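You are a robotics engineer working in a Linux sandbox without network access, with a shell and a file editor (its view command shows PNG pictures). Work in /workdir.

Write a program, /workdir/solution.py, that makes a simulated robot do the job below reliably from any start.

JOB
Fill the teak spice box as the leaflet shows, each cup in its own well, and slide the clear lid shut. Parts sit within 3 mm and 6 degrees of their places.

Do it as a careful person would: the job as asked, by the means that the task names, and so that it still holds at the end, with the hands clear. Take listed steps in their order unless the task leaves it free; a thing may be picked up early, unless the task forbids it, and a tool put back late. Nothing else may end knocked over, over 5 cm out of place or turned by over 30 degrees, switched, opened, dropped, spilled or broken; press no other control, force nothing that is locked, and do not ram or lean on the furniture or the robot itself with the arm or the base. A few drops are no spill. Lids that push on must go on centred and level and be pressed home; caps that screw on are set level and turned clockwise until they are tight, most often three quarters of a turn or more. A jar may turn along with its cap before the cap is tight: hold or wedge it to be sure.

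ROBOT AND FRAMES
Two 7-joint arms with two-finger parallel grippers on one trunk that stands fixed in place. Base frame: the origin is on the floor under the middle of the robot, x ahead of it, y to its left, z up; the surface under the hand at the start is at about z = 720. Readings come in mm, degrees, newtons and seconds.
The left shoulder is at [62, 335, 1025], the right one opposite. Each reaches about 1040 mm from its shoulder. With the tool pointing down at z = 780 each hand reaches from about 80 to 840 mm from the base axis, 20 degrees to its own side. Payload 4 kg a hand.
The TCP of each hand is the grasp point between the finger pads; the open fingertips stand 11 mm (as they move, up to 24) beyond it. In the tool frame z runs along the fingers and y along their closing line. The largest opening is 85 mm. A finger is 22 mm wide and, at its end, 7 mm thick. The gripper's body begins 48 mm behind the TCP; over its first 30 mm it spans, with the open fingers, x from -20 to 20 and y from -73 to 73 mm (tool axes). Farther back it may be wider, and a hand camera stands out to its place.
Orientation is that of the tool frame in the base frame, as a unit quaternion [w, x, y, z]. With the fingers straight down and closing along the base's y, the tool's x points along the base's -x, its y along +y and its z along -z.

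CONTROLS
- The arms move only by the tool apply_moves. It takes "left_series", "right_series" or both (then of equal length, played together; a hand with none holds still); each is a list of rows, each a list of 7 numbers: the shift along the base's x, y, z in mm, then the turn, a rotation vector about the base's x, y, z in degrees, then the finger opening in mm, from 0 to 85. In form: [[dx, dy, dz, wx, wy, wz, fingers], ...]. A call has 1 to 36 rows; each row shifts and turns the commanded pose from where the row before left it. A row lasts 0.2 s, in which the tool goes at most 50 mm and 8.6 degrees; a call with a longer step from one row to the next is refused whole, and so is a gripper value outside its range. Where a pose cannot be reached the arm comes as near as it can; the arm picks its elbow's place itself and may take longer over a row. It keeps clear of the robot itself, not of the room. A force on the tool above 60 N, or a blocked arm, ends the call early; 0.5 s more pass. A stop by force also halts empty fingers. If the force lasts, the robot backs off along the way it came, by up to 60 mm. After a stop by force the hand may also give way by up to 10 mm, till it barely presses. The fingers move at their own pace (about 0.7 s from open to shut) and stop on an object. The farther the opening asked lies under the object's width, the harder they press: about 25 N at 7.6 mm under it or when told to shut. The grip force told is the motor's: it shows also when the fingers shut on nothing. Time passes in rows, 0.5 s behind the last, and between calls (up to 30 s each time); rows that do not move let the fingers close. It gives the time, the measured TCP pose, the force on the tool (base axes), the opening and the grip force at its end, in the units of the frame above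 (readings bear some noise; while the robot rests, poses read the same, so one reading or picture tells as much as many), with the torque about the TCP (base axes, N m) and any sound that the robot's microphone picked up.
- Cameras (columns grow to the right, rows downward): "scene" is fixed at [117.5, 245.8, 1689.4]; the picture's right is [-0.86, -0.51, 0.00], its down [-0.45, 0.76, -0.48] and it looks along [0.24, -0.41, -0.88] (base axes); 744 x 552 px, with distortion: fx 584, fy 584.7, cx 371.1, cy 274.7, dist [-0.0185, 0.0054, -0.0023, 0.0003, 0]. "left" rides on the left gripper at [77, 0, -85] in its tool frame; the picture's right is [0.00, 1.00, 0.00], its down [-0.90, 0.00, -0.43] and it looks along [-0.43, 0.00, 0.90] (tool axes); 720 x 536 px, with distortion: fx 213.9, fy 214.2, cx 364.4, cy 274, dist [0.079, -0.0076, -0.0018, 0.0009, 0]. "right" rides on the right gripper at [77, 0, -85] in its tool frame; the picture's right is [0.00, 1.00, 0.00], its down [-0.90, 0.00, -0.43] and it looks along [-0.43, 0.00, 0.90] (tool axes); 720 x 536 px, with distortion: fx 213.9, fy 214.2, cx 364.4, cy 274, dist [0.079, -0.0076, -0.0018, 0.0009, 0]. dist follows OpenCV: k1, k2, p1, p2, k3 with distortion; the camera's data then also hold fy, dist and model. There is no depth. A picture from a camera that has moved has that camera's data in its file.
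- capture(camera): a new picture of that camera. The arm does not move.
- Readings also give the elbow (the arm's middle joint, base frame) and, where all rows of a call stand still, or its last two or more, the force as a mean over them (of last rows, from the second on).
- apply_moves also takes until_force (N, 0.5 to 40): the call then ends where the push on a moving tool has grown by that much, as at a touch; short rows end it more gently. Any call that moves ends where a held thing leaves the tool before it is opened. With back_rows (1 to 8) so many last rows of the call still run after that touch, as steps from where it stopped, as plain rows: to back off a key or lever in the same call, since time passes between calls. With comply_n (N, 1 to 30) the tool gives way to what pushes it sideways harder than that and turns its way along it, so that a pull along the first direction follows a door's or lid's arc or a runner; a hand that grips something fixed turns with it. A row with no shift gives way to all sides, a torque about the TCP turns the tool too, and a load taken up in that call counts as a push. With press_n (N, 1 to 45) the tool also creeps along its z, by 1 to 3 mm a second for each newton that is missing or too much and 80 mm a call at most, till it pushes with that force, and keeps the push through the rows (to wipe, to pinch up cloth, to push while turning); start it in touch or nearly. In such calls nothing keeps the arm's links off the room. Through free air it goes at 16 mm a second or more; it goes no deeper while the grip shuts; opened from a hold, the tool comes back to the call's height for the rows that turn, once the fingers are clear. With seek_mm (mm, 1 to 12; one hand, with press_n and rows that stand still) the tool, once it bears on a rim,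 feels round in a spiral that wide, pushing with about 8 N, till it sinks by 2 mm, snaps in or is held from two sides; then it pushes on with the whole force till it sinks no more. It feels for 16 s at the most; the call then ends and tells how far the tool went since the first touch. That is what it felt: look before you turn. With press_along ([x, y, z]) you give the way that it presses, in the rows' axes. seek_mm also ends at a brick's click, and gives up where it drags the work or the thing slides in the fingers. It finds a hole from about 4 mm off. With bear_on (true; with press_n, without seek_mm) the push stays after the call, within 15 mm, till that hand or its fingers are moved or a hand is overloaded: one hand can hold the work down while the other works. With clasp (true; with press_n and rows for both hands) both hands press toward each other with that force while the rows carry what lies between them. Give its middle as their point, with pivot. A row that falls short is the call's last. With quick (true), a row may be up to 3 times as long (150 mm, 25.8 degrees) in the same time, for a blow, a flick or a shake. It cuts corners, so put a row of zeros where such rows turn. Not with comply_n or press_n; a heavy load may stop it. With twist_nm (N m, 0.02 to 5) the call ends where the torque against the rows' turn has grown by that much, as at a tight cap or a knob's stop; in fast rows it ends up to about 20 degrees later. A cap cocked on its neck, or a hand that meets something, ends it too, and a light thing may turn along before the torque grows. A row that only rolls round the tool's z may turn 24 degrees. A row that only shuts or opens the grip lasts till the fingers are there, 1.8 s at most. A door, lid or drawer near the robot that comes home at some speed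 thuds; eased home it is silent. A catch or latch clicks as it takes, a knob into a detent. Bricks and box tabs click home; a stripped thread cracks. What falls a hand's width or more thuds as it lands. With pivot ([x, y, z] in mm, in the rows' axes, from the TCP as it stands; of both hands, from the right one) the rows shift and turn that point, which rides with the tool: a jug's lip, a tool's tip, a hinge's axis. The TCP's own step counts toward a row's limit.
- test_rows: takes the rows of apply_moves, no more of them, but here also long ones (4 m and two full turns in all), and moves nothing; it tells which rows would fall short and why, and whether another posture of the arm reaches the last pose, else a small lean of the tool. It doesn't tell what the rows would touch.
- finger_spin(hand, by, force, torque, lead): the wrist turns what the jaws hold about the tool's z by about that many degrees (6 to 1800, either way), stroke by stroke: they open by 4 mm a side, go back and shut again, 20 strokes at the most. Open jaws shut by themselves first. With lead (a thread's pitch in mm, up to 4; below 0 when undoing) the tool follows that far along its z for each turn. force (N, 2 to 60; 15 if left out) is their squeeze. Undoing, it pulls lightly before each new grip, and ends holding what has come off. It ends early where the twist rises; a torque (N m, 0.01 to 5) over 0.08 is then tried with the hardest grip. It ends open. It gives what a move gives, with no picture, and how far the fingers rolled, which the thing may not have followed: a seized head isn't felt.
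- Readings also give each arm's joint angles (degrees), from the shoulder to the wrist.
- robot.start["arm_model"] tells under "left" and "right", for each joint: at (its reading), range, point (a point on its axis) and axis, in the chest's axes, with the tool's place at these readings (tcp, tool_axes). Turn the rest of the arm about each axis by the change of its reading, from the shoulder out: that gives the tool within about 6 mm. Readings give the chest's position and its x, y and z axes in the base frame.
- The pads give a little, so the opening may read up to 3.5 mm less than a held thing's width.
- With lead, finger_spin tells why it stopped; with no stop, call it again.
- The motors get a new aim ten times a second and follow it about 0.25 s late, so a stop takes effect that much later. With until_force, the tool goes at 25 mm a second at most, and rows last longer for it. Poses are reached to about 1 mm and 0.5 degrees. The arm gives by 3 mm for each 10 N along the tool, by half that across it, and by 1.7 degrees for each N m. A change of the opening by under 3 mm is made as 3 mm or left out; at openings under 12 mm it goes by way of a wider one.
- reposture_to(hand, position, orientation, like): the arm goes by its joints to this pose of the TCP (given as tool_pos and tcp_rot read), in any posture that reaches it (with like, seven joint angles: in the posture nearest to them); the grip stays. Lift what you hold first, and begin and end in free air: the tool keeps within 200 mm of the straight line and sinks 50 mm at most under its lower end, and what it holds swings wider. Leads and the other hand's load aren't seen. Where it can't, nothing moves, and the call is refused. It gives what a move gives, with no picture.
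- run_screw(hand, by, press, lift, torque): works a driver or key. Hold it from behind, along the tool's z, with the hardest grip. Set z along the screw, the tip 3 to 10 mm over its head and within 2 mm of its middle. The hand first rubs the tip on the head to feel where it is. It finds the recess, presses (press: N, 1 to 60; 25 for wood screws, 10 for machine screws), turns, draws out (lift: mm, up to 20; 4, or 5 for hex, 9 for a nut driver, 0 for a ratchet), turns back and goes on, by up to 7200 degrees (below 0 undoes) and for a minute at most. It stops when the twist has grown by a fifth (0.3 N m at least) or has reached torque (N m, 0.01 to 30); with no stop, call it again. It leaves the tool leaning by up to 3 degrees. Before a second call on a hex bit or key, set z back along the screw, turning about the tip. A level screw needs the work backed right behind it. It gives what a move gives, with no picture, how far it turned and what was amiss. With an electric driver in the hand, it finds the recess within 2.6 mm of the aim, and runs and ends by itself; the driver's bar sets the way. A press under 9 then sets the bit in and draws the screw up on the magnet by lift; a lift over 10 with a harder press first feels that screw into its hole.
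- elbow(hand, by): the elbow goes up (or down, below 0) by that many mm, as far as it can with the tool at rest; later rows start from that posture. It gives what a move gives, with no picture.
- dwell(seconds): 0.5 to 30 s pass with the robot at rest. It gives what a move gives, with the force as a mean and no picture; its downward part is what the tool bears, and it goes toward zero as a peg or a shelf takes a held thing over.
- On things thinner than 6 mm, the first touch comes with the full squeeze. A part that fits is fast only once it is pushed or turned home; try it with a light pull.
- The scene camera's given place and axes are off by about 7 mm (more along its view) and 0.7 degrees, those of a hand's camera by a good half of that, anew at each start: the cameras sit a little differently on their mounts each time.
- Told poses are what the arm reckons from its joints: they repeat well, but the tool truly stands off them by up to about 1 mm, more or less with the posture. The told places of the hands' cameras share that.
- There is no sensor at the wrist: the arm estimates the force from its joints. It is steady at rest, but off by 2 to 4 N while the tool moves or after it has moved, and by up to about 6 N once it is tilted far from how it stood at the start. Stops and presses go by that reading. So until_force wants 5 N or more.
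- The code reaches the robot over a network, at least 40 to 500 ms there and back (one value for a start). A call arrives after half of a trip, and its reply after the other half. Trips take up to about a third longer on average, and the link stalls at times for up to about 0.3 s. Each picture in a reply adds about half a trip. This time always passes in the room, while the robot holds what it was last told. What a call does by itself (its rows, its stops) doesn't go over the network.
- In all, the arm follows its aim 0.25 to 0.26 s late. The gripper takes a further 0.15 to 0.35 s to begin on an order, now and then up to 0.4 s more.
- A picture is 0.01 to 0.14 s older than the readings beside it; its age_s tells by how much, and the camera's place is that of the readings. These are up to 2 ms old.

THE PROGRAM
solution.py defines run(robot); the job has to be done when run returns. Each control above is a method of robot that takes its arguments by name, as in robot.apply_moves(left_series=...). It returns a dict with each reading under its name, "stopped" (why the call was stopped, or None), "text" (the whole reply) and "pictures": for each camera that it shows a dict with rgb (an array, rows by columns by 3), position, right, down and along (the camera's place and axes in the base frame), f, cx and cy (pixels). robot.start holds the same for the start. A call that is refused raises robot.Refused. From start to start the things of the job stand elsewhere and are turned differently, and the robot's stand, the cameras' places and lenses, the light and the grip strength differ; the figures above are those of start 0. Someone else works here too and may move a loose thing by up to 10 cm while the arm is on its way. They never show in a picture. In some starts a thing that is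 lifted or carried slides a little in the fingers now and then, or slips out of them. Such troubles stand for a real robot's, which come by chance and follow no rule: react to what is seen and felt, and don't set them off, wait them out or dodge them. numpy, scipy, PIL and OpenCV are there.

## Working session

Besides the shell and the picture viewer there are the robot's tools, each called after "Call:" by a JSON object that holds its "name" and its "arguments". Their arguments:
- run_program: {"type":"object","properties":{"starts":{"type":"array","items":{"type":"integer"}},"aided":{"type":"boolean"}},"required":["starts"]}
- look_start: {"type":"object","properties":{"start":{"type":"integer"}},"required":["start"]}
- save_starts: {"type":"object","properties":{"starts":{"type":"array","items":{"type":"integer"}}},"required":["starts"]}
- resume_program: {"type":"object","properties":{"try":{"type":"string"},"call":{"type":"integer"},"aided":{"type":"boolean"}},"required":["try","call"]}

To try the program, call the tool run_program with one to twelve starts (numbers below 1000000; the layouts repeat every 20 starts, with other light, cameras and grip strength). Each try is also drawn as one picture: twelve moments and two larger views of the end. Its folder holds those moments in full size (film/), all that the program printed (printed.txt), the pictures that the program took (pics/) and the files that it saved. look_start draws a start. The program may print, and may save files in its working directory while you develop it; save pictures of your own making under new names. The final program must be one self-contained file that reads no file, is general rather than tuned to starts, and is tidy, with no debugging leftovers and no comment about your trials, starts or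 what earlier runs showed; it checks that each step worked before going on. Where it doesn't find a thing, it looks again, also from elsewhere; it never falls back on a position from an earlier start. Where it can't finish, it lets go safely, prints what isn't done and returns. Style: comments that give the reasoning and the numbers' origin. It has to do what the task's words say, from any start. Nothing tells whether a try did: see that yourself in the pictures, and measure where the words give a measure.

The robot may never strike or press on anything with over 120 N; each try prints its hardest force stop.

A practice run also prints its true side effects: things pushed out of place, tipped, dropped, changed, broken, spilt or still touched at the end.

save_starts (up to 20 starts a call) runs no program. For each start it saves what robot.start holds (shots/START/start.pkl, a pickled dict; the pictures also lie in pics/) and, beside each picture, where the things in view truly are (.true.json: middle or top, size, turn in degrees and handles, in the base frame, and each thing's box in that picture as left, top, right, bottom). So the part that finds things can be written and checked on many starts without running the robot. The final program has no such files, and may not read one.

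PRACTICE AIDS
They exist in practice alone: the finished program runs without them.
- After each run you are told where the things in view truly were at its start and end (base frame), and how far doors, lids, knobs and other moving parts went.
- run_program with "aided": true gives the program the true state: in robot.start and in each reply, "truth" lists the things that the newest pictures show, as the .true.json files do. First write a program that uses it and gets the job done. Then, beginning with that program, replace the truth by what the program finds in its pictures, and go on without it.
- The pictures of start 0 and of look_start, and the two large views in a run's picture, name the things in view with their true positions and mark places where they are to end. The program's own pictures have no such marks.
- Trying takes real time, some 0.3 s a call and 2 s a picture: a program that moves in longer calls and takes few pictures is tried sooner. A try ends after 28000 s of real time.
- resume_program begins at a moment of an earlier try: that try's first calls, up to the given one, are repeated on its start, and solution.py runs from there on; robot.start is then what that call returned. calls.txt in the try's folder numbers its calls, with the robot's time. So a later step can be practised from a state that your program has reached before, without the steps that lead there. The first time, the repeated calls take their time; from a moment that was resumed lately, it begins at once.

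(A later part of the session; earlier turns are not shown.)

```bash
cd /workdir/dev; cat p3_scene.py p4_hand.py
```

```text
# ---------------------------------------------------------------------------- room to move

def block(pose, low, high, is_round=False):
    """A solid between two corners in the pose's frame: a cuboid, or the upright drum in it."""
    low, high = np.array(low, float), np.array(high, float)
    return pose @ shift(*(low + high) / 2), (high - low)[is_round:] / 2, is_round


def drum(pose, radius, low, high):
    return block(pose, (-radius, -radius, low), (radius, radius, high), True)


def gap(points, solids, enough=100.0):
    """The least distance from the points to the solids, up to enough; below 0 inside one."""
    least, low, high = enough, points.min(0), points.max(0)
    for pose, half, is_round in solids:
        middle = pose[:3, 3]
        if norm(np.clip(middle, low, high) - middle) - norm(half) < least:
            x, y, z = abs(pose[:3, :3].T @ (points - middle).T)
            over = np.array([np.hypot(x, y), z] if is_round else [x, y, z]) - half[:, None]
            distances = norm(np.maximum(over, 0), axis=0) + np.minimum(over.max(0), 0)
            least = min(least, distances.min())
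    return least


def swept(points, poses):
    return np.vstack([place(pose, points) for pose in poses])


def hand_points(opening):
    """The gripper, its camera, the wrist and the housing on it, as points in the tool frame."""
    camera = prism([(-23, -72), (23, -72), (23, -118), (-23, -118)], 27) + [82, 0, 0]
    housing = prism([(-52, -140), (52, -140), (52, -190), (-52, -190)], 25)[::2] + [65, 0, 0]
    wrist = [circle(0, 0, z, 48, 16)[:, :3] for z in range(-100, -360, -40)]
    return np.vstack([*gripper_parts(opening), camera, housing, *wrist])


CUP_POINTS = np.vstack([circle(0, 0, z, CUP_R, 20) for z in (0, -CUP_HIGH / 2, -CUP_HIGH)])[:, :3]
LID_POINTS = np.vstack([rectangle(LID_X * k, LID_Y * k, 0) for k in (1, 0.7, 0.35)])[:, :3]
BOX_POINTS = np.vstack([rectangle(BOX_X, BOX_Y, z) for z in range(4, 61, 8)])[:, :3]

# The robot's own deck and the columns that its arms and its mast stand on.
ROBOT_SOLIDS = [block(shift(), (-200, -450, 0), (160, 450, 745)),
                *(drum(shift(x, y), 60, 0, 1200) for x, y in ((62, 335), (62, -335), (-60, 0)))]


# ---------------------------------------------------------------------------- what is where

WORK_AREA = (170, 740, -760, 460)  # the part of the table that the arms reach
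SEEN = 0.36  # a thing's edges agree with its model by 0.45 to 0.7, chance ones by under 0.3


class Scene:
    """Where the things were last seen."""

    def __init__(self):
        self.board = self.leaflet = self.box = self.lid = None
        self.cups = {}    # the loose cups
        self.filled = []  # the wells that hold their cups
        self.first_views, self.first_cups = [], []  # how things looked before any could fall

    def well(self, name):
        """The pose of a cup that stands on the floor of its well."""
        return self.box @ shift(*WELLS[name], FLOOR_Z + CUP_HIGH)

    def off_board(self, position):
        """How far beyond the board's edge a place is."""
        return max(abs(place(inv(self.board), position))[:2] - [BOARD_X, BOARD_Y])

    def ground(self, position):
        return TABLE_Z if self.off_board(position) > 0 else BOARD_Z

    def solids(self, *without):
        parts = {
            "robot": ROBOT_SOLIDS,
            "ground": [block(shift(), (160, -1500, 0), (1500, 1500, TABLE_Z)),
                       block(self.board, (-BOARD_X, -BOARD_Y, -50), (BOARD_X, BOARD_Y, 0))],
            "sticks": [block(self.board, (x - 4, -58, 0), (x + 4, 58, 8)) for x in STICKS_X],
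            "leaflet": [block(self.leaflet @ LEAFLET_FACE, (-LEAFLET_X - 5, -5, -200),
                              (LEAFLET_X + 5, 200, LEAFLET_HIGH + 5))],
            "box": [block(self.box, *corners) for corners in BOX_BLOCKS]}
        if self.lid is not None:
            parts["lid"] = [block(self.lid, (-LID_X, -LID_Y, 0), (LID_X, LID_Y, LID_THICK)),
                            block(self.lid, (-KNOB_X, -KNOB_Y, 0), (KNOB_X, KNOB_Y, KNOB_TOP))]
        for name, cup in [*self.cups.items(), *((name, self.well(name)) for name in self.filled)]:
            parts[name] = [drum(cup, CUP_R, -CUP_HIGH, 0)]
        return [solid for name in parts if name not in without for solid in parts[name]]

    def find_box(self, views):
        model = box_edges(self.filled)
        guesses = sweep(views, model, BOARD_Z, WORK_AREA, 4, np.arange(0, 360, 2.5))
        box, score = best_of(views, model, guesses, (3, 3, 0, 0, 0, 1.5))
        if score < SEEN - 0.1:  # the walls hide a good part of the inner edges
            raise Setback("the box is not to be seen")
        self.box = max((box, box @ turn(z=180)),
                       key=lambda pose: score_of(views, BOX_ENDS, pose))

    def refit_box(self, views, held_cup=None):
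        """Measure the box again where it stood; a setback if it has gone from there."""
        rims = [(*WELLS[name], FLOOR_Z + CUP_HIGH) for name in self.filled]
        if held_cup is not None:
            rims.append((inv(self.box) @ held_cup)[:3, 3])
        model, blocks = box_edges(self.filled), box_blocks(rims)
        before = shift(*self.box[:2, 3], BOARD_Z) @ turn(z=yaw_of(self.box))
        guesses = before, search(views, model, before, (4, 4, 0, 0, 0, 1.5))[0]
        fits = [fit(views, model, guess, (5, 5, 0.3, 0, 0, 2), blocks) for guess in guesses]
        shares = [support(views, model, box, blocks) for box in fits]
        LOG('box support', shares, (inv(before) @ fits[np.argmax(shares)])[:3, 3], yaw_of(inv(before) @ fits[np.argmax(shares)]))
        if max(shares) < 0.45:
            raise Setback("the box is not where it was")
        self.box = fits[np.argmax(shares)]

    def find_board(self, views):
        # It lies across the table, with its sticks at the right, where the lid is.
        guesses = sweep(views, BOARD_EDGES, BOARD_Z, WORK_AREA, 5, np.arange(-135, -45, 1.0), 3)
        board, score = best_of(views, BOARD_EDGES, guesses, (6, 3, 0, 0, 0, 0.5))
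        LOG('board', score)
        if score < SEEN / 2:  # the box and the cups hide a good part of its border
            raise Setback("the board is not to be seen")
        self.board = fit(views, BOARD_EDGES, board, (5, 5, 0, 0, 0, 1))

    def find_leaflet(self, views):
        # It stands behind the work and faces the robot.
        guesses = sweep(views, LEAFLET_FOOT, TABLE_Z, (520, 900, -600, 300), 4,
                        np.arange(-135, -45, 1.5), 10)
        leaflet, score = best_of(views, LEAFLET_EDGES, guesses, (30, 3, 0, 0, 0, 1))
        LOG('leaflet', score)
        if score > SEEN + 0.05:  # the board's far edge passes for its foot with up to 0.39
            self.leaflet = leaflet
        elif self.leaflet is None:
            raise Setback("the leaflet is not to be seen")

    def find_lid(self, views):
        """It lies on the sticks, often with one end down on the table, unless it is in its
        groove or has been dropped onto the box."""
        self.lid = self.lid_in_groove(views)
        for height, spread in (5, (5, 5, 5, 3, 3, 2)), (60, (5, 5, 5, 3, 3, 2)), (30, (8, 8, 10, 15, 10, 3)):
            if self.lid is not None:
                break
            guesses = sweep(views, LID_FRAME, BOARD_Z + height, WORK_AREA, 4, np.arange(0, 180, 2.5), 6)
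            ends = [search(views, LID_EDGES, guess, spread) for guess in guesses]
            # The box's own edges look much like the lid's frame, so the knob has to show as well.
            scores = [min(score, score_of(views, knob_edges, lid) + 0.1) for lid, score in ends]
            LOG('lid', height, sorted(scores)[::-1][:4], ends[np.argmax(scores)][0][:3, 3])
            if max(scores) > SEEN - 0.05:
                self.lid = ends[np.argmax(scores)][0]

    def lid_in_groove(self, views):
        """There its frame merges with the box's edges, and only the knob tells where it is."""
        run = np.array([self.box @ shift(x, 0, SHELF_Z) for x in np.arange(0, BOX_X - WALL, 2)])
        guess = max(run, key=lambda lid: score_of(views, knob_edges, lid))
        lid = fit(views, knob_edges, guess, (2, 0.5, 0.5, 0, 0, 0), reaches=(3, 2, 2))
        LOG('groove', support(views, knob_edges, lid), (inv(self.box) @ lid)[:3, 3])
        return lid if support(views, knob_edges, lid) > 0.5 else None

    def refit_lid(self, views, guess, spread=(3, 3, 3, 2, 2, 1)):
        lid, score = search(views, LID_EDGES, guess, spread)
        lid = fit(views, LID_EDGES, lid, spread)
        LOG('lid refit', score, support(views, LID_EDGES, lid), (inv(guess) @ lid)[:3, 3], turn_between(guess, lid))
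        if score < SEEN:
            raise Setback("the lid is not where it should be")
        return lid

    def lid_travel(self):
        """How far the lid has yet to go in its groove; None if it is not in there."""
        if self.lid is None:
            return None
        lid = inv(self.box) @ self.lid
        x, y, z = lid[:3, 3]
        in_line = abs(y) < 4 and abs(z - SHELF_Z) < 5 and abs(wrapped(yaw_of(lid), 180)) < 4
        return x - LID_SHUT if in_line and -5 < x < LIP_END + LID_X else None

    def white(self, view):
        """The tone of the board's face in this view: the lighter half of what shows there."""
        spots = np.mgrid[-395:400:10, -95:100:10, 0:1].reshape(3, -1).T
        pixels = view.project(place(self.board, spots))
        eye, spots = place(inv(self.box), view.eye), place(inv(self.box) @ self.board, spots)
        tones = sample(view.tone, pixels)
        tones = tones[view.shows(pixels) & ~behind_blocks(spots + 3 * UP, eye, BOX_BLOCKS)]
        if len(tones) < 40:
            return None
        return np.median(tones[tones[:, 2] >= np.median(tones[:, 2])], axis=0)

    def colour_gaps(self, views, cup):
        """How far the colour in the cup is from each spice's.

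        Light and shade move a colour by about 1 on this scale; two spices differ by 3 or more.
        """
        spice = place(cup, np.vstack([circle(0, 0, -2.5, r, 16)[:, :3] for r in (5, 10, 14)]))
        tones = []
        for view in self.views_onto(views, cup):
            pixels, white = view.project(spice), self.white(view)
            steep = angle(cup[:3, 2], view.eye - cup[:3, 3]) < 65
            if steep and white is not None and view.shows(pixels).all():
                tones.append(np.median(sample(view.tone, pixels), axis=0) - white)
        if not tones:
            return np.full(len(COLOURS), np.inf)
        red, green, blue = np.median(tones, axis=0)
        known = np.array([*COLOURS.values()])
        scale = np.array([0.15, 0.04, 0.04]) + 0.15 * abs(known)
        return norm(([(red + green + blue) / 3, red - green, green - blue] - known) / scale, axis=1)

    def name_cups(self, views, cups):
        """Deal the spices out among the cups, each once. The surest cups come first."""
        gaps = np.reshape([self.colour_gaps(views, cup) for cup in cups], (-1, len(COLOURS)))
        surplus = np.arange(len(cups))[:, None] >= len(COLOURS)
        pairs = list(zip(*linear_sum_assignment(np.minimum(gaps + 1.5 * surplus, 4))))
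        LOG('colours', len(cups), {list(COLOURS)[j][:3]: round(float(gaps[i, j]), 1) for i, j in pairs})
        return {list(COLOURS)[j]: cups[i] for i, j in pairs if gaps[i, j] < 4}

    def views_onto(self, views, pose):
        """The views that look steeply enough onto a place to tell what is there."""
        position = pose[:3, 3]
        local = place(inv(self.box), [position])
        return [view for view in views
                if angle(UP, view.eye - position) < 55 and view.shows(view.project(position))
                and not behind_blocks(local, place(inv(self.box), view.eye), BOX_BLOCKS[1:])[0]]

    def could_be_cup(self, cup, others):
        """Wells and the leaflet's printed cups have round edges too, but no room for a body."""
        solids = [block(self.box, (-BOX_X, -BOX_Y, -50), (BOX_X, BOX_Y, FLOOR_Z)),
                  *self.solids("box", "lid", *WELLS)]
        return (all(norm(middle_of(cup) - middle_of(other)) > 30 for other in others)
                and gap(place(cup, CUP_POINTS), solids, 0) > -9)

    def in_well(self, name, cup):
        """A cup that has not gone in stands 12 mm higher, or 5 mm and cocked by 22 degrees."""
        x, y, z = (inv(self.well(name)) @ cup)[:3, 3]
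        return np.hypot(x, y) < 3.5 and abs(z) < 4 and angle(UP, cup[:3, 2]) < 8

    def shows_filled(self, views, name):
        """Whether a rim shows where that of a seated cup belongs, and no cocked one fits better."""
        well = self.well(name)
        views = self.views_onto(views, well)
        if not views:
            return False
        cup, level = search(views, CUP_RIM, well, (1.5, 1.5, 0.5, 0, 0, 0), (2, 1, 1, 1), 80)
        cocked = search(views, CUP_RIM, well @ shift(z=5), (4, 4, 3, 15, 15, 0))[1]
        LOG('seated?', name, len(views), level, cocked, (inv(well) @ cup)[:3, 3])
        return level > max(SEEN, cocked - 0.13) and self.in_well(name, cup)

    def over_box(self, pose):
        return all(abs((inv(self.box) @ pose)[:2, 3]) < [BOX_X, BOX_Y])

    def refit_cup(self, views, cup, doubt):
        """Pictures tell a cup's place well, but its height and lean only to 5 mm and 10 degrees.

        So it is taken to rest on the table or the board wherever that fits. It is then level,
        unless it has its foot on the board's edge, which tips it by 11 to 28 degrees.
        """
        middle = middle_of(cup)
        lean = wrapped(angle(UP, cup[:3, 2]), 90)
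        height_doubt, lean_doubt = 1, 2
        if not self.over_box(cup):
            if abs(lean) < (7 if 0 < self.off_board(middle) < 30 else 14):
                about = turn(z=heading(cup[:3, 2]))[:3, 1]
                cup = shift(*cup[:3, 3]) @ turn(*-lean * about) @ shift(*-cup[:3, 3]) @ cup
                lean_doubt = 0
            points = place(cup, CUP_POINTS)
            lowest = points[points[:, 2].argmin()]
            off_board = self.off_board(lowest if lean_doubt else middle)
            grounds = [TABLE_Z] * int(off_board > -4) + [BOARD_Z] * int(off_board < 4)
            sink = min(np.subtract(grounds, lowest[2]), key=abs)
            if abs(sink) < 7:
                cup, height_doubt = shift(z=sink) @ cup, 0
        # Search in a frame with a vertical z; a lying cup's direction is then its yaw.
        upright = shift(*cup[:3, 3])
        posture = inv(upright) @ cup
        spread = doubt, doubt, height_doubt, lean_doubt, lean_doubt, doubt * (abs(cup[2, 2]) < 0.7)
        return search(views, cup_edges, upright, spread, posture=posture)[0]

    def standing_cups(self, views):
        """Cups in the wells, and cups standing on the table, the board, the tray or seated ones."""
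        cups = [self.well(name) for name in WELLS if self.shows_filled(views, name)]
        ends = []
        for z in TABLE_Z, BOARD_Z, BOARD_Z + TRAY_Z - 3, BOARD_Z + FLOOR_Z + CUP_HIGH:
            for guess in sweep(views, CUP_RIM, z + CUP_HIGH, WORK_AREA, 2, count=24):
                near = self.views_onto(views, guess)
                known = cups + [cup for cup, score in ends if score > SEEN + 0.1]
                if len(near) > 1 and all(apart(guess, cup) > 12 for cup in known):
                    ends.append(search(near, cup_edges, guess, (4, 4, 4, 12, 12, 0)))
        for cup, score in sorted(ends, key=lambda end: -end[1]):
            if score > SEEN and cup[2, 2] > 0.7 and self.could_be_cup(cup, cups):
                LOG('cup', score, place(cup, [0, 0, -18]), angle(UP, cup[:3, 2]))
                cups.append(cup)
        return cups

    def as_fallen(self, views, cup):
        """The true pose of a cup that only seems to stand; None if it does stand.

        A lying one can pass for that, but then the lying model fits as well, which it misses by
        0.14 or more if the cup stands. One that is upside down has the very same outline.
        """
        gap_to_spice, spice = min(zip(self.colour_gaps(views, cup), COLOURS))
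        untouched = not self.first_cups or any(apart(cup, first) < 5 for first in self.first_cups)
        near = self.views_onto(views, cup)
        if untouched or spice not in DULL or any(self.in_well(name, cup) for name in self.filled):
            return None
        lying, score = lying_at(near, shift(*middle_of(cup) + UP * CUP_HIGH / 2), 30)
        LOG('lying?', score, max(score_of(near, model, cup) for model in (cup_edges, CUP_RIM)), (inv(self.box) @ cup)[:3, 3])
        standing = max(score_of(near, model, cup) for model in (cup_edges, CUP_RIM))
        if score > standing - 0.05 and abs(lying[2, 2]) < 0.7:
            return lying
        mouth, underside = (
            np.mean([search([view], model, cup, (1.5, 1.5, 1, 0, 0, 0), (2, 1, 0, 0), 60)[1]
                     for view in near]) for model in (mouth_edges, underside_edges))
        LOG('underside?', spice, gap_to_spice, underside - mouth)
        # On an underside its own model leads by 0.05 to 0.2; a poor colour counts as well.
        return cup @ UPSIDE_DOWN if underside - mouth + 0.06 * gap_to_spice > 0.1 else None

    def lying_cups(self, views, others):
        """Wherever a cup might be lying, on the table or in the box."""
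        for z in np.array([TABLE_Z + 2, BOARD_Z + FLOOR_Z + 5]) + CUP_HIGH:
            for spot in sweep(views, LYING_CUP, z, WORK_AREA, 2.5, np.arange(0, 180, 15), 50):
                near = self.views_onto(views, spot)
                if len(near) > 1 and self.could_be_cup(spot @ ON_ITS_SIDE, others):
                    yield lying_at(near, spot, 90)[0]

    def novelty(self, views, cup):
        """The steel mirrors what is round it, so a fallen cup's edges are no stronger than chance
        ones. But it rests on something, shows both ends and sides, and was not there at first."""
        now, before = (self.views_onto(these, shift(*middle_of(cup) + 15 * UP))
                       for these in (views, self.first_views))
        rests = self.over_box(cup) or gap(place(cup, CUP_POINTS), self.solids(*WELLS)) < 7
        has_sides = cup[2, 2] < -0.85 or score_of(now, cup_sides, cup) > 0.3
        if len(now) < 2 or not rests or not has_sides:
            return 0.0
        was_taken = any(norm(middle_of(cup) - middle_of(first)) < 35 for first in self.first_cups)
        at_first = 0.15 if was_taken else np.clip(score_of(before, cup_edges, cup), 0, 0.25)
        return score_of(now, cup_edges, cup) - at_first

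    def find_cups(self, views):
        """A fallen cup hides its spice; it goes by a missing one's name till it stands again."""
        cups = [(cup, self.as_fallen(views, cup)) for cup in self.standing_cups(views)]
        found = self.name_cups(views, [cup for cup, fallen in cups if fallen is None])
        missing = [name for name in WELLS if name not in found]
        if missing and self.first_cups:
            fallen = [fallen for _, fallen in cups if fallen is not None]
            fallen += self.lying_cups(views, [*found.values(), *fallen])
            for score, cup in sorted(((self.novelty(views, cup), cup) for cup in fallen),
                                     key=lambda end: -end[0]):
                if score > 0.12: LOG('fallen', score, middle_of(cup), cup[:3, 2])
                if missing and score > SEEN / 2 and self.could_be_cup(cup, found.values()):
                    found[missing.pop(0)] = self.refit_cup(self.views_onto(views, cup), cup, 2)
        self.filled = [name for name, cup in found.items() if self.in_well(name, cup)]
        self.cups = {name: cup for name, cup in found.items() if name not in self.filled}
        if not self.first_cups:
            self.first_views, self.first_cups = views, list(found.values())


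# ---------------------------------------------------------------------------- the hands

SHUT, WIDE_OPEN = 0.0, 85.0
# mm a row (0.2 s): empty, with a load, and next to things
BRISK, LADEN, GENTLE = 45.0, 25.0, 5.0
TOUCH = 6.0  # N; the force reading wanders by up to 4 N while the tool moves

# Where a hand waits while the other works. The left one stays inside its shoulder, as a wall
# stands close by on that side; both are far enough out to keep the upper arm off the vertical.
PARKING = {"left": (520, 280, 1000), "right": (420, -580, 1000)}


class Hand:
    """One arm: its readings, the pose it was last told to take, and its camera."""

    def __init__(self, robot, side, readings):
        self.robot, self.side, self.readings = robot, side, readings
        arm = robot.start["arm_model"][side]
        joints = np.array(arm["point"])
        self.shoulder = joints[1] + robot.start["chest position"]
        self.wrist_back = norm(joints[5] - arm["tcp"])
        self.upper_arm, self.forearm = norm(joints[3] - joints[1]), norm(joints[5] - joints[3])
        self.stops = np.array(arm["range"])[:, 1]
        self.roll_sense = -np.sign(np.dot(arm["axis"][6], arm["tool_axes"][2]))
        self.aim, self.grip = self.pose, WIDE_OPEN
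        self.mount_error = np.zeros(6)
        self.other_parked = drum(shift(*PARKING["left" if side == "right" else "right"]), 130, -30, 500)

    @property
    def pose(self):
        w, x, y, z = self.readings[self.side + "_tcp_rot"]
        pose = shift(*self.readings[self.side + "_tool_pos"])
        pose[:3, :3] = Rotation.from_quat([x, y, z, w]).as_matrix()
        return pose

    @property
    def opening(self):
        return self.readings[self.side + "_opening"]

    @property
    def force(self):
        return np.array(self.readings[self.side + "_ft_force"])

    @property
    def joints(self):
        return np.array(self.readings[self.side + "_joint angles"])

    def look(self):
        return View(self.robot.capture(camera=self.side)["pictures"][self.side], self)

    def wrist(self, pose):
        """From the shoulder to the wrist."""
        return pose[:3, 3] - self.wrist_back * pose[:3, 2] - self.shoulder

    def winding(self, pose):
        """The tool's yaw from the arm's own direction; the last joint's stops are at 0 and 360."""
        upright = turn(*-lean_to(-pose[:3, 2])) @ pose @ POINTING_DOWN
        return (yaw_of(upright) - heading(self.wrist(pose))) % 360

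    def wound(self, position, winding, pitch=0.0):
        return tool_pose(position, heading(np.asarray(position) - self.shoulder) + winding, pitch)

    def reaches(self, pose):
        """Whether the arm takes this pose with its elbow up and every joint clear of its stops."""
        wrist = self.wrist(pose)
        # Nearer than this the hand would crowd its own arm; 20 mm short of the stretched arm
        # leaves the elbow bent by 27 degrees.
        nearest = min(norm(wrist[:2]), norm(pose[:2, 3] - self.shoulder[:2]))
        if nearest < 200 or not 290 < norm(wrist) < self.upper_arm + self.forearm - 20:
            return False
        cosine = (self.forearm ** 2 + wrist @ wrist - self.upper_arm ** 2) / (2 * self.forearm * norm(wrist))
        forearm = turn(z=heading(wrist)) @ turn(y=angle(UP, wrist) + np.degrees(np.arccos(cosine)))
        tool = inv(forearm) @ pose
        fifth, sixth, seventh = heading(tool[:3, 2]), angle(UP, tool[:3, 2]), heading(tool[2])
        return abs(fifth) < 75 and sixth < 112 and abs(seventh) < 155 and 30 <= self.winding(pose) <= 330

    def course(self, start, goal, step):
        """Poses from start to goal, one for each row, never across the last joint's stops."""
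        def state(pose, winding):
            lean = lean_to(-pose[:3, 2])
            return np.array([*pose[:3, 3], *lean[:2], heading(self.wrist(pose)) + winding])

        first, last = self.winding(start), self.winding(goal)
        if not 29 < first < 331:
            # Close to the stops only the joint's reading tells on which side of them it is.
            joint = 180 + self.roll_sense * self.joints[6]
            first = joint + wrapped(first - joint)
        if abs(first + wrapped(last - first) - 180) < 205:  # the elbow makes up for a little
            last = first + wrapped(last - first)
        a, b = state(start, first), state(goal, last)
        rows = int(max(norm(b[:3] - a[:3]) / step, norm(b[3:] - a[3:]) / 7.0)) + 1
        return [shift(*s[:3]) @ turn(*s[3:5]) @ turn(z=s[5]) @ POINTING_DOWN
                for s in np.linspace(a, b, rows + 1)[1:]]

    def route(self, goals, step):
        """A row at rest after each goal lets the arm, which lags by a row, catch up there."""
        legs = zip([self.aim, *goals], goals)
        return [pose for start, goal in legs for pose in self.course(start, goal, step) + [goal]
                if not np.allclose(start, goal)]

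    def play(self, poses, **options):
        """Run through the poses; gives the reason if the robot stopped short."""
        for first in range(0, len(poses), 36):
            aims = [self.aim, *poses[first:first + 36]]
            rows = [[*map(float, (*(b - a)[:3, 3], *turn_between(a, b), self.grip))]
                    for a, b in zip(aims, aims[1:])]
            try:
                reply = self.robot.apply_moves(**{self.side + "_series": rows}, **options)
            except self.robot.Refused as refusal:
                raise Setback(f"a move was refused: {refusal}") from refusal
            self.readings.update(reply)
            if reply["stopped"]:
                self.aim = self.pose  # after a stop, rows count from about where the tool got to
                return reply["stopped"]
            self.aim = aims[-1]
        return None

    def move(self, *goals, step=BRISK):
        """Go through free air; anything but arriving is a setback."""
        def is_off(mm):
            return apart(self.pose, goals[-1]) > mm or norm(turn_between(self.pose, goals[-1])) > mm

        stopped = self.play(self.route(goals, step))
        if not stopped and is_off(1.2) and not is_off(15):
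            # The arm's own scatter is smaller: a stop or a press has shifted what rows count from.
            LOG('resync', self.pose[:3, 3] - goals[-1][:3, 3], turn_between(goals[-1], self.pose))
            self.aim = self.pose
            stopped = self.play(self.route(goals[-1:], step))
        if stopped or is_off(4):
            self.aim = self.pose
            raise Setback(f"the {self.side} hand did not arrive: {stopped or 'it fell short'}")

    def rise_to(self, z):
        if self.aim[2, 3] < z - 1:
            self.move(shift(z=z - self.aim[2, 3]) @ self.aim, step=LADEN)

    def feel(self, *goals, step=GENTLE, force=TOUCH):
        """Go slowly and stop at a touch; tells whether there was one."""
        return self.play(self.route(goals, step), until_force=force) is not None

        self.grip = opening
        self.play([self.aim])

    def attempt(self, control, **arguments):
        """A change of posture; the robot refuses it where it finds no way, and stays as it is."""
        with contextlib.suppress(self.robot.Refused):
            self.readings.update(control(hand=self.side, **arguments))

    def raise_elbow(self):
        """Left to itself the elbow swings out a little with each move, toward joint stops and
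        walls. The third joint tells by how much."""
        if abs(self.joints[2]) > 30:
            self.attempt(self.robot.elbow, by=200)

    def unwind(self):
        """Ease an arm off its joint stops: elbow up, and the tool up, upright and rolled back.
        A wrist that has turned over on the way is then set right in free air."""
        if (abs(self.joints) < self.stops - 4).all() and abs(self.joints[4]) < 100:
            return
        for _ in range(5):
            self.raise_elbow()
            start = self.aim = self.pose
            lean, roll = lean_to(-start[:3, 2]), self.roll_sense * self.joints[6]
            rise = np.clip(1000 - start[2, 3], 0, 45) * UP
            self.play([shift(*start[:3, 3] + share * rise) @ turn(*-0.4 * share * lean)
                       @ shift(*-start[:3, 3]) @ start @ turn(z=0.2 * share * roll)
                       for share in np.arange(1, 9) / 8])
            LOG('unwind', self.joints, self.pose[:3, 3], angle(UP, -self.pose[:3, 2]))
        if abs(self.joints[4]) > 90:
            pose = self.wound(self.pose[:3, 3], 180)
            x, y, z, w = Rotation.from_matrix(pose[:3, :3]).as_quat()
            self.attempt(self.robot.reposture_to, position=pose[:3, 3].tolist(),
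                         orientation=[w, x, y, z],
                         like=[-heading(self.wrist(pose)), 20, 0, 100, 0, 60, 0])
        self.aim = self.pose
```

```bash
cd /workdir/dev; cat p5_plan.py; cat rec.py x_sab.py
```

```text
# ---------------------------------------------------------------------------- planning

# Openings: round a cup, round one in a tight place, off one in its well, round the knob.
ROUND_CUP, CLOSE_ROUND_CUP, OFF_CUP, ROUND_KNOB = 58.0, 52.0, 49.0, 44.0
LOOK_HEIGHT = 105.0  # over a grasp, for the first of the two looks at a thing
# The lid's x in the box before it goes in, and when its front edge reaches the lips.
LID_AHEAD, LID_AT_LIPS = BOX_X + LID_X + 10, LIP_END + LID_X

# pick: the cup's frame; hold: the tool's pose in it; spin: how the cup is turned at its goal.
Carry = namedtuple("Carry", "cost hand opening pick hold spin")

# Pitch, roll and shift of the hand on a cup. The square ones hold it well enough for a well.
SQUARE_GRASPS = [(pitch, 0, 0) for pitch in (0, -10, 10, -20, 20)]
ALL_GRASPS = [*itertools.product((0, -15, 15, -30, 30), (0, -9, 9, -18, 18), (0, -5, 5)),
              *((sense * pitch, 0, 0) for pitch in (45, 60, 75, 135) for sense in (-1, 1)),
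              *itertools.product((-90, 90), (0, 90), (0, -5, 5))]  # rolled by 90: by its ends


def cup_hold(pitch, roll, aside):
    """The tool's pose in a cup's frame. The pads cover the top 18 mm, so that they end 6 mm
    over the tray when the cup is in its well; a leaning hand turns about their middle.
    Pitched, it takes the cup lower down; rolled, higher up, where it is not yet so wide."""
    depth = 9 + abs(pitch) / 10 - 7 * abs(np.sin(np.radians(2 * roll)))
    return shift(aside, 0, -depth) @ turn(x=roll) @ turn(y=-pitch) @ shift(z=13) @ POINTING_DOWN


def backed_off(tool, far):
    """The tool drawn away as steeply as the fingers can go without pushing what is between."""
    closing = tool[:3, 1]
    way = UP - closing[2] * closing
    return shift(*far * way / norm(way)) @ tool


def stances(hand, cup, hold, opening, solids, least=0.5):
    """The ways round a cup that the hand can stand in, each as a cost and the cup's frame."""
    points = hand_points(opening)
    for spin in range(0, 360, 15):
        frame = cup @ turn(z=spin)
        tool = frame @ hold
        steep = angle(UP, -tool[:3, 2]) < 62 and abs(angle(UP, tool[:3, 1]) - 90) < 32
        if steep and hand.reaches(tool) and hand.reaches(shift(z=LOOK_HEIGHT) @ tool):
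            way_in = [backed_off(tool, far) for far in (0, 15, 35)]
            room = gap(swept(points, way_in), [*solids, hand.other_parked], 8)
            if room > least:
                yield 12 / (room - least + 0.5) + abs(hand.winding(tool) - 180) / 150, frame


def plan_carry(hands, cup, goal, grasps, solids, least=0.5):
    """The cheapest way for one hand to take the cup to the goal; None if there is none."""
    def price(option):  # a lean, a change of hands and a narrow opening each need a good reason
        grasp, hand, opening = option
        return np.abs(grasp).sum() / 5 + hands.index(hand) + (ROUND_CUP - opening) / 2

    best = None
    for option in sorted(itertools.product(grasps, hands, (ROUND_CUP, CLOSE_ROUND_CUP, OFF_CUP - 1)), key=price):
        if best and best.cost < price(option) + 4:  # no two stances cost less than that
            break
        grasp, hand, opening = option
        hold, roll = cup_hold(*grasp), abs(grasp[1])
        opening += CUP_HIGH - 2 * CUP_R if roll == 90 else roll / 6
        picks = list(stances(hand, cup, hold, opening, solids, least))
        puts = list(stances(hand, goal, hold, OFF_CUP, solids)) if picks else []
        for (pick_cost, pick), (put_cost, put) in itertools.product(picks, puts):
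            swing = abs(hand.winding(put @ hold) - hand.winding(pick @ hold))
            cost = price(option) + pick_cost + put_cost + swing / 150
            if best is None or cost < best.cost:
                best = Carry(cost, hand, opening, pick, hold, inv(goal) @ put)
    return best


def plan_relay(scene, hands, name):
    """A carry to a free spot that helps with a cup which can't go to its well directly.

    One carry turns a cup by a quarter at most, and in a tight place not at all; it is then laid
    so that a second carry can stand it up. If no hand gets at the cup, a neighbour goes instead,
    and at the last a finger may rub on what is beside it. Gives the cup's name, the carry and the goal.
    """
    distances = {other: apart(cup, scene.cups[name]) for other, cup in scene.cups.items()}
    nearby = sorted((other for other in distances if distances[other] < 90), key=distances.get)
    for least, other in itertools.product((0.5, -1.3), nearby):
        cup, solids = scene.cups[other], scene.solids(other)
        spots = free_spots(scene, hands, other)[:20:5]
        tries = [(cup, spot, spot) for spot in spots if cup[2, 2] > -0.7]
        tries += [(cup, spot @ turn(z=yaw) @ ON_ITS_SIDE, spot)
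                  for spot in spots for yaw in (135, -135, 90, -90, 180) if cup[2, 2] < 0.7]
        tries += [(cup @ UPSIDE_DOWN, spot, spot) for spot in spots if cup[2, 2] < -0.7]
        for start, goal, spot in tries:
            carry = plan_carry(hands, start, goal, ALL_GRASPS, solids, least)
            if carry and (goal is spot or plan_carry(hands, goal, spot, ALL_GRASPS, solids)):
                return other, carry, goal
    raise Setback(f"no hand can get at the {name}")


def free_spots(scene, hands, name):
    """Level places where both hands could get at the cup, the near and roomy ones first."""
    solids, spots = scene.solids(name, "ground"), []
    for x, y in itertools.product(range(290, 600, 20), range(-500, 300, 20)):
        spot = shift(x, y, scene.ground((x, y, 0)) + CUP_HIGH)
        if (abs(scene.off_board(spot[:3, 3])) > CUP_R + 15
                and all(hand.reaches(hand.wound(spot[:3, 3] + 130 * UP, 180)) for hand in hands)):
            room = gap(place(spot, CUP_POINTS), solids, 70)
            if room > 15:
                spots.append((apart(spot, scene.cups[name]) - 5 * room, spot))
    return [spot for _, spot in sorted(spots, key=lambda entry: entry[0])]


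def lid_hold(side):
    """The tool's pose in the lid's frame. The fingers close along the lid, so that they push it
    squarely and the camera sees all of it; their tips end 4 mm over it."""
    return tool_pose((0, 0, KNOB_TOP + 8), 90 * side)


def lid_sides(scene, hand, box, margin):
    """The sides from which the hand can run the lid into a box that stands so."""
    run = [box @ shift(x, 0, SHELF_Z) for x in np.linspace(LID_SHUT, LID_AHEAD + margin, 6)]
    solids = scene.solids("ground", "sticks", "box", "lid", *WELLS)
    sides = []
    for side in (-1, 1):
        tools = [lid @ lid_hold(side) for lid in run]
        points = np.vstack([swept(LID_POINTS, run), swept(hand_points(ROUND_KNOB), tools)])
        unbroken = np.ptp([hand.winding(tool) for tool in tools]) < 120
        if unbroken and all(map(hand.reaches, tools)) and gap(points, solids) > margin:
            sides.append(side)
    return sides


def spanner(hand, box, goal, tips_z):
    """Tool poses that take the box to the goal, with the open fingers as a spanner.

    They straddle a long wall at 27 degrees, clear by 4 mm, and meet it after a
    turn of 6; the arm gives by 2 more. They then push sideways, which does not pry them apart.
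    """
    by = wrapped(yaw_of(goal) - yaw_of(box))
    boxes = [shift(*share * (goal - box)[:2, 3]) @ box @ turn(z=share * by)
             for share in np.linspace(0, 1, int(abs(by) / 3) + 2)]
    options = []
    for wall, flip in itertools.product((-1, 1), (0, 180)):
        def astride(slant):
            along = -12 * wall * np.sign(by)  # takes the inner finger away from the lid's knob
            middle = (along, wall * (BOX_Y - WALL / 2), tips_z + fingertip(WIDE_OPEN))
            return tool_pose(middle, 90 + flip - np.sign(by) * slant)

        tools = [*(box @ astride(slant) for slant in (27, 24, 21)),
                 *(pose @ astride(19) for pose in boxes),
                 *(boxes[-1] @ astride(slant) for slant in (22, 25))]
        windings = np.array([hand.winding(tool) for tool in tools])
        if all(map(hand.reaches, tools)):
            options.append((abs(windings - 180).max(), tools))
    return boxes, min(options, key=lambda option: option[0])[1] if options else None


def plan_room(scene, hand):
    """The least turn of the box that gives the lid a free run."""
    solids, options = scene.solids("ground", "box", *WELLS), []
    for by, aside in itertools.product(range(-120, 121, 10), (0, 20, 40, -20)):
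        goal = shift(y=aside) @ scene.box @ turn(z=by)
        if by and lid_sides(scene, hand, goal, 35):  # enough for a turn that ends 4 degrees off
            boxes, tools = spanner(hand, scene.box, goal, SHELF_Z)
            if tools:
                crowding = max(8 - gap(swept(BOX_POINTS, boxes[1:]), solids), 0)
                options.append((abs(by) + abs(aside) + 20 * crowding, goal))
    if not options:
        raise Setback("there is no room to run the lid in")
    return min(options, key=lambda option: option[0])[1]



def LOG(*a):
    def f(x):
        if isinstance(x, (float, np.floating)): return f'{x:.2f}'
        if isinstance(x, np.ndarray): return np.array2string(x, precision=1, suppress_small=True)
        if isinstance(x, (list, tuple)): return '(' + ' '.join(f(y) for y in x) + ')'
        return str(x)
    _LOGF.write(f'[{len(_R[0].log)-1 if _R else 0}] ' + ' '.join(f(x) for x in a) + '\n'); _LOGF.flush()
_R = []


_run = run
_J = []
_init = Job.__init__
def _i(s, r): _init(s, r); _J[:] = [s]
Job.__init__ = _i
class _Rec:
    def __init__(s, r):
        s.r = r; s.start = r.start; s.Refused = r.Refused; s.log = [('start', {}, s.pack(r.start))]
    def pack(s, out):
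        out = dict(out)
        if out.get('pictures'):
            out['pictures'] = {c: {**p, 'rgb': cv2.imencode('.png', p['rgb'])[1]} for c, p in out['pictures'].items()}
        return out
    def __getattr__(s, name):
        def f(**k):
            out = getattr(s.r, name)(**k); s.log.append((name, k, s.pack(out))); return out
        return f
def run(robot):
    import pickle
    global _LOGF
    _LOGF = open('log.txt', 'w')
    r = _Rec(robot); _R[:] = [r]
    try: _run(r)
    finally:
        for i in range(0, len(r.log), 100): pickle.dump(r.log[i:i+100], open(f'rec{i//100}.pkl', 'wb'))

# dev only: let one or two cups fall over the box's wall, to practise the rescue
_put = Job.put_in_well
_S = {}
def _sab(job, spin):
    sc = job.scene
    if not _S:
        _S['rng'] = np.random.default_rng(int(abs(sc.box[0, 3]) * 1000))
        _S['todo'] = list(_S['rng'].choice(list(WELLS), 2, replace=False))
    rng, name = _S['rng'], job.load
    if name in _S['todo']:
        _S['todo'].remove(name)
        x, y = WELLS[name]
        side = np.sign((inv(sc.box) @ job.hand.aim)[1, 3])
        goal = sc.box @ shift(x + rng.uniform(-30, 30), side * rng.uniform(45, 95), BOX_TOP + 36 + 14) @ spin @ job.hold
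        job.travel(goal)
        job.let_go(70)
        raise Setback("TEST drop " + name)
    _put(job, spin)
Job.put_in_well = _sab
Job.advance_lid = lambda job: job.inspect_box() or True
```

```bash
cd /workdir/dev; cat p6_job.py
```

```text
# ---------------------------------------------------------------------------- the job

class Job:
    def __init__(self, robot):
        readings = dict(robot.start)
        self.left, self.right = Hand(robot, "left", readings), Hand(robot, "right", readings)
        self.hand = self.right  # the one at work
        self.load = None        # the name of what it holds ...
        self.hold = None        # ... and the tool's pose in that thing's frame
        self.scene = Scene()
        self.surveys = 0
        self.box_home = None    # where the box stood before it was turned for the lid

    # ------------------------------------------------------------------------ getting about

    @property
    def hands(self):
        return [self.hand, self.left if self.hand is self.right else self.right]

    def park(self, hand):
        if apart(hand.aim, shift(*PARKING[hand.side])) > 10:
            hand.rise_to(870)
            hand.move(hand.wound(PARKING[hand.side], np.clip(hand.winding(hand.aim), 60, 300)))
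            hand.raise_elbow()

    def call_on(self, hand):
        self.hand = hand
        self.park(self.hands[1])

    def travel(self, goal):
        """Up, across and down, no higher than it takes to pass everything by 12 mm."""
        hand, solids = self.hand, self.scene.solids(self.load)
        points = hand_points(max(hand.opening, hand.grip))
        if self.load:
            shape = LID_POINTS if self.load == "lid" else CUP_POINTS
            points = np.vstack([points, place(inv(self.hold), shape)])
        for z in min(hand.aim[2, 3], goal[2, 3]) + np.array([*range(0, 100, 10), 130, 170, 220]):
            start, end = (shift(z=max(z - pose[2, 3], 0)) @ pose for pose in (hand.aim, goal))
            if all(gap(place(pose, points), solids, 13) > 12 for pose in hand.course(start, end, 20)):
                return hand.move(start, end, goal, step=LADEN if self.load else BRISK)
        raise Setback(f"the {hand.side} hand has no free way")

    def holds(self, name):
        """The pads give by up to 3.5 mm, and a thing held aslant is up to 7 mm wider."""
        least, most = (2 * KNOB_X, 2 * KNOB_X) if name == "lid" else (CUP_HIGH, 2 * CUP_R)
        return least - 4.5 < self.hand.opening < most + 7

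    def let_go(self, opening):
        self.load = None
        self.hand.set_grip(opening)
        self.hand.move(shift(z=45) @ self.hand.aim, step=2 * GENTLE)

    # ------------------------------------------------------------------------ looking

    def look_round(self):
        """Pictures that show each part of the table at least twice, each time from other places."""
        ahead, aside, turned = [(0, 0, 0), (20, -60, 50), (-20, -30, -35)][self.surveys % 3]
        self.surveys += 1
        tours = {self.left: [(420, 20, 930, 160), (450, 120, 950, 70), (420, 220, 980, 160),
                             (480, 280, 1000, 250)],
                 self.right: [(450, 10, 950, 250), (420, -130, 950, 150), (480, -230, 930, 80),
                              (430, -340, 950, 180), (450, -450, 960, 260), (430, -540, 980, 140)]}
        views = []
        for hand, tour in tours.items():
            self.call_on(hand)
            hand.rise_to(870)
            hand.grip = WIDE_OPEN
            for x, y, z, winding in tour:
                hand.raise_elbow()
                hand.move(hand.wound((x + ahead, y + aside, z), winding + turned, -10))
                views.append(hand.look())
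        return views

    def survey(self):
        """Find everything anew. The first time, the empty box also calibrates the cameras."""
        scene, views = self.scene, self.look_round()
        first = scene.leaflet is None
        own = {hand: [view for view in views if view.hand is hand] for hand in self.hands if first}
        for hand in own:
            calibrate(hand, own[hand])
        scene.find_box(views)
        for hand in own:
            calibrate(hand, own[hand], scene.box)
            LOG('mount', hand.side, hand.mount_error)
        scene.refit_box(views)
        scene.find_board(views)
        scene.find_leaflet(views)
        scene.find_lid(views)
        if scene.lid_travel() is None or len(scene.filled) < len(WELLS):  # the lid tints them
            scene.find_cups(views)

    def look_over(self, position):
        """Two pictures from 160 mm over a place, from different sides."""
        self.call_on(self.right)
        hand, views = self.hand, []
        hand.grip = WIDE_OPEN
        first = np.clip(hand.winding(hand.aim), 60, 300)
        for winding in (first, first + 70 * np.sign(180.5 - first)):
            self.travel(hand.wound((*position[:2], BOARD_Z + 170), winding, -10))
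            views.append(hand.look())
        hand.raise_elbow()
        return views

    def measure_hold(self, view, foot_shows=True):
        """Things slide in the fingers: see how this one sits now, and give its pose."""
        if not self.holds(self.load):
            raise Setback(f"the {self.load} has slipped out of the fingers")
        thing = view.tool @ inv(self.hold)
        if self.load == "lid":
            thing = self.scene.refit_lid([view], thing, (0.3, 2, 3, 4, 0.3, 0.3))
        else:
            thing = fit_held_cup(view, thing, foot_shows)
            LOG('in hand', (self.hold @ inv(view.tool) @ thing)[:3, 3], turn_between(shift(), self.hold @ inv(view.tool) @ thing)[1], support([view], held_cup_edges, thing))
        self.hold = inv(thing) @ view.tool
        return thing

    # ------------------------------------------------------------------------ the cups

    def pick_cup(self, name, carry):
        """Look at the cup twice on the way down, since it may be moved at any time."""
        hand, cup, views = carry.hand, carry.pick, []
        self.call_on(hand)
        hand.grip = carry.opening
        self.travel(shift(z=LOOK_HEIGHT) @ cup @ carry.hold)
        hand.raise_elbow()
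        tips = place(cup @ carry.hold, hand_points(carry.opening))[:, 2].min()
        clear = place(cup, CUP_POINTS)[:, 2].max() - tips
        for doubt, over in (5, 17), (2, 4):
            views.append(hand.look())
            cup = self.scene.refit_cup(views, cup, doubt)
            LOG('cup refit', score_of(views[-1:], cup_edges, cup), (cup - carry.pick)[:3, 3], angle(UP, cup[:3, 2]))
            if score_of(views[-1:], cup_edges, cup) < SEEN - 0.07:
                raise Setback("the cup is not where it was")
            hand.move(backed_off(cup @ carry.hold, clear + over), step=LADEN)
        # In the box the fingers may rub on a wall; it gives way to them at 6 to 9 N.
        if hand.feel(cup @ carry.hold, force=2 * TOUCH if self.scene.over_box(cup) else TOUCH):
            raise Setback("a finger met something on its way down")
        hand.set_grip(SHUT)
        if not self.holds(name):
            raise Setback("the fingers did not close on the cup")
        self.load, self.hold = name, carry.hold
        hand.move(backed_off(hand.aim, 15), step=GENTLE)

    def put_in_well(self, spin):
        """A cup enters only within 0.7 mm, so cup and box are measured in the same picture."""
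        hand, scene, name = self.hand, self.scene, self.load
        depth = TRAY_Z - FLOOR_Z

        def over_well(height):
            return shift(z=height) @ scene.well(name) @ spin @ self.hold

        self.travel(over_well(BOX_TOP - FLOOR_Z + 5))
        state = "hovering"
        for _ in range(12):
            view = hand.look()
            cup = self.measure_hold(view, state == "hovering")
            scene.refit_box([view], cup)
            height = (cup - scene.well(name))[2, 3]
            LOG('well', state, height, place(inv(scene.well(name) @ spin) @ cup, (0, 0, -36))[:2], angle(UP, cup[:3, 2]), hand.force)
            if state != "hovering" and scene.in_well(name, cup):
                break
            if state == "hovering":
                if not hand.feel(over_well(height), over_well(depth + 4)):
                    hand.feel(over_well(-2), step=GENTLE / 2)
                state = "touching"
            elif state == "touching" and height < depth + 3:
                # On the tray it has to feel for the well; in the well it only rubs.
                how = {"seek_mm": 4} if height > depth - 3 else {"comply_n": 3}
                hand.play([hand.aim] * 6, press_n=8, **how)
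                hand.aim, state = hand.pose, "pressed"
            else:
                hand.move(shift(z=max(depth + 8 - height, 8)) @ hand.aim, step=GENTLE)
                state = "hovering"
        else:
            raise Setback("the cup does not go into its well")
        self.let_go(OFF_CUP)
        if not scene.shows_filled([hand.look()], name):
            raise Setback("the cup has not stayed in its well")
        scene.filled.append(name)
        del scene.cups[name]

    def put_down(self, pose):
        """Set the load down there, by feel, since it may have slid in the fingers."""
        self.travel(shift(z=25) @ pose @ self.hold)
        self.hand.feel(shift(z=-5) @ pose @ self.hold)
        self.let_go(ROUND_KNOB if self.load == "lid" else ROUND_CUP)

    def advance_cup(self, name):
        """Take the cup to its well, or else make a move after which that can be done."""
        scene = self.scene
        if name not in scene.cups:
            raise Setback(f"the {name} is not to be seen")
        over_well = [drum(scene.well(name), CUP_R + 2, -CUP_HIGH, 60)]
        for other, cup in scene.cups.items():
            if other != name and gap(place(cup, CUP_POINTS), over_well) < 0:
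                return self.relay(other)
        carry = plan_carry(self.hands, scene.cups[name], scene.well(name), SQUARE_GRASPS,
                           scene.solids(name))
        if carry:
            LOG('plan', name, carry.hand.side, carry.cost, carry.opening, angle(UP, -carry.hold[:3, 2]), yaw_of(carry.spin))
            self.pick_cup(name, carry)
            self.put_in_well(carry.spin)
        else:
            self.relay(name)

    def relay(self, name):
        name, carry, goal = plan_relay(self.scene, self.hands, name)
        LOG('relay', name, carry.hand.side, carry.cost, carry.opening, lean_to(-carry.hold[:3, 2]), carry.hold[:3, 3], goal[:3, 3], goal[:3, 2])
        self.pick_cup(name, carry)
        self.put_down(goal @ carry.spin)
        self.survey()

    # ------------------------------------------------------------------------ the box and the lid

    def inspect_box(self):
        """Measure the box from above, with the lid in its groove or else with its cups."""
        scene, views = self.scene, self.look_over(self.scene.box[:3, 3])
        lid_is_in = scene.lid_travel() is not None
        try:
            scene.refit_box(views)
        except Setback:
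            scene.find_box(views)
            scene.refit_box(views)
        if lid_is_in:
            scene.lid = scene.lid_in_groove(views)
            return
        seated = [scene.well(name) for name in WELLS if scene.shows_filled(views, name)]
        found = scene.name_cups(views, seated)
        for name in WELLS:
            if name not in found or not scene.in_well(name, found[name]):
                raise Setback(f"the {name} is not in its well")

    def turn_box(self, goal, tips_z):
        hand = self.hand
        tools = spanner(hand, self.scene.box, goal, tips_z)[1]
        if not tools:
            raise Setback("the hand cannot reach to turn the box")
        hand.grip = WIDE_OPEN
        self.travel(shift(z=30) @ tools[0])
        self.scene.refit_box([hand.look()])
        if hand.feel(tools[0]) or hand.play(tools[1:], until_force=20):
            raise Setback("the box does not turn freely")
        self.let_go(WIDE_OPEN)
        if self.scene.lid_travel() is not None:
            self.scene.lid = goal @ inv(self.scene.box) @ self.scene.lid
        self.scene.box = goal

    def pick_lid(self, sides):
        """Take the lid by its knob, with the wrist wound much as it will be at the box."""
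        hand, scene = self.hand, self.scene
        in_groove = scene.lid_travel() is not None
        goal = scene.box @ shift(LID_SHUT if in_groove else LID_AHEAD, 0, SHELF_Z)
        solids, options = scene.solids("lid"), []
        for side, end in itertools.product(sides, (0, 180)):  # the lid goes in either way round
            lid, hold = scene.lid @ turn(z=end), lid_hold(side)
            first, last = hand.winding(lid @ hold), hand.winding(goal @ hold)
            if hand.reaches(lid @ hold) and gap(place(lid @ hold, hand_points(ROUND_KNOB)), solids) > 1:
                options.append((abs(last - first) + abs(last - 180) / 3, lid, hold))
        if not options:
            raise Setback("the hand cannot get at the lid")
        _, lid, hold = min(options, key=lambda option: option[0])
        hand.grip = ROUND_KNOB
        self.travel(shift(z=LOOK_HEIGHT) @ lid @ hold)
        hand.raise_elbow()
        for far in (45, 22):  # the fingertips are then 30 and 7 mm over the knob
            if not in_groove:
                lid = scene.lid = scene.refit_lid([hand.look()], lid)
            hand.move(lid @ shift(z=far) @ hold, step=LADEN)
        if hand.feel(lid @ hold):
            raise Setback("a finger met something on its way down")
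        hand.set_grip(SHUT)
        if not self.holds("lid"):
            raise Setback("the fingers did not close on the knob")
        self.load, self.hold = "lid", hold

    def lid_at(self, x, height):
        """The tool's pose for the held lid to be at this x of the box, so high over the shelf."""
        return self.scene.box @ shift(x, 0, SHELF_Z + height) @ self.hold

    def held_lid(self):
        """Where the held lid is, in the box's frame."""
        return (inv(self.scene.box) @ self.hand.pose @ inv(self.hold))[:3, 3]

    def measure_lid(self):
        view = self.hand.look()
        self.measure_hold(view)
        self.scene.refit_box([view])

    def enter_lid(self):
        """Bring the lid's front edge between the fences, lay it on the shelf and push it under
        the lips. That leaves a millimetre of play, so the lid is measured before each step."""
        hand = self.hand
        hand.move(shift(z=15) @ hand.aim, step=GENTLE)
        self.travel(self.lid_at(LID_AHEAD, 25))
        self.measure_lid()
        hand.move(self.lid_at(LID_AHEAD, 4), step=GENTLE)
        self.measure_lid()
        if hand.feel(self.lid_at(LID_AHEAD, 4), self.lid_at(LID_AT_LIPS + 8, 4)):
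            raise Setback("the lid does not pass between the fences")
        for _ in range(3):
            self.measure_lid()
            hand.feel(self.lid_at(LID_AT_LIPS + 8, -1), self.lid_at(LID_AT_LIPS - 15, -1),
                      force=TOUCH + 2)
            LOG('enter', self.held_lid(), hand.force)
            if self.held_lid()[0] < LID_AT_LIPS - 8:
                return
            hand.play(hand.route([self.lid_at(LID_AT_LIPS + 8, z) for z in (-1, 4)], GENTLE))
        raise Setback("the lid does not go under the lips")

    def slide_lid(self):
        """Push the lid along its groove, in the middle of its play, till it meets the far wall.

        The box slides about as easily as a touch is felt, so it is watched on the way.
        """
        hand = self.hand
        for _ in range(7):
            self.scene.refit_box([hand.look()])
            x = self.held_lid()[0]
            LOG('slide', self.held_lid(), hand.force)
            if not self.holds("lid"):
                raise Setback("the lid has slipped out of the fingers")
            if x < LID_SHUT + 14:
                break
            hand.feel(self.lid_at(max(x - 120, LID_SHUT + 8), 0.6), force=TOUCH + 2)
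        else:
            raise Setback("the lid sticks in its groove")
        hand.feel(self.lid_at(LID_SHUT - 3, 0.6), step=1.5)
        LOG('slid', self.held_lid(), hand.force)
        self.let_go(ROUND_KNOB)
        self.scene.lid = self.scene.box @ shift(LID_SHUT, 0, SHELF_Z)

    def advance_lid(self):
        """Take the next step toward a shut box that stands as it did; tells if none was left."""
        scene = self.scene
        self.inspect_box()
        if scene.lid is None:
            raise Setback("the lid is not to be seen")
        travel = scene.lid_travel()
        sides = lid_sides(scene, self.right, scene.box, 10) if travel is None else (-1, 1)
        if not sides:
            goal = plan_room(scene, self.right)
            LOG('room', (goal - scene.box)[:3, 3], yaw_of(inv(scene.box) @ goal))
            self.box_home = scene.box if self.box_home is None else self.box_home
            self.turn_box(goal, SHELF_Z)  # 4 mm over the cups
        elif travel is None or travel > 2:
            self.pick_lid(sides)
            if travel is None:
                self.enter_lid()
            self.slide_lid()
        elif self.box_home is not None and abs(yaw_of(inv(scene.box) @ self.box_home)) > 12:
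            LOG('back', (self.box_home - scene.box)[:3, 3], yaw_of(inv(scene.box) @ self.box_home))
            self.turn_box(self.box_home, SHELF_Z + LID_THICK + 2)
        else:
            return True
        return False

    # ------------------------------------------------------------------------ all of it

    def free_hand(self):
        """After a setback: stand what the hand holds in a safe place, and come up."""
        hand, scene = self.hand, self.scene
        hand.set_grip(hand.grip)  # fingers that have lost their load now close
        if self.load != "lid":
            hand.unwind()
        if self.load == "lid" and self.holds("lid"):
            along = self.held_lid()
            in_line = abs(along[1]) < 5 and abs(along[2] - SHELF_Z) < 7
            if not in_line or along[0] > LIP_END:  # farther in, the groove bears it
                if in_line:
                    hand.feel(shift(*(LID_AHEAD - along[0]) * scene.box[:3, 0]) @ hand.aim, force=20)
                self.put_down(scene.lid)
        elif self.load and self.holds(self.load):
            hand.rise_to(BOARD_Z + BOX_TOP + 55)
            for spot in free_spots(scene, self.hands, self.load):
                ways = list(stances(hand, spot, self.hold, ROUND_CUP, scene.solids(self.load)))
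                if ways:
                    self.put_down(min(ways, key=lambda way: way[0])[1])
                    break
        if hand.aim[2, 3] < 870:
            self.let_go(min(max(hand.grip, hand.opening + 5), WIDE_OPEN))
        self.load = None

    def work(self):
        """Go through the leaflet's steps. After any setback, look at everything again."""
        for _ in range(10):
            try:
                if self.surveys:
                    self.free_hand()
                self.survey()
                for _ in range(30):  # two carries for each cup, and the steps of the lid
                    waiting = [name for name in WELLS if name not in self.scene.filled]
                    if waiting:
                        self.advance_cup(waiting[0])
                    elif self.advance_lid():
                        return True
            except Setback as setback:
                LOG('SETBACK', setback)
                print(f"Setback: {setback}. Looking again.")
        return False


def run(robot):
    job = Job(robot)
    done = job.work()
    try:
        if not done:
            job.free_hand()
        job.park(job.hand)
    except Setback as setback:
        print(f"The hand could not be cleared away: {setback}.")
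    if done:
        print("All eight cups are in their wells and the lid is shut.")
    else:
        missing = [name for name in WELLS if name not in job.scene.filled]
        print(f"Not done. Cups not in their wells: {', '.join(missing) or 'none'}.")
```

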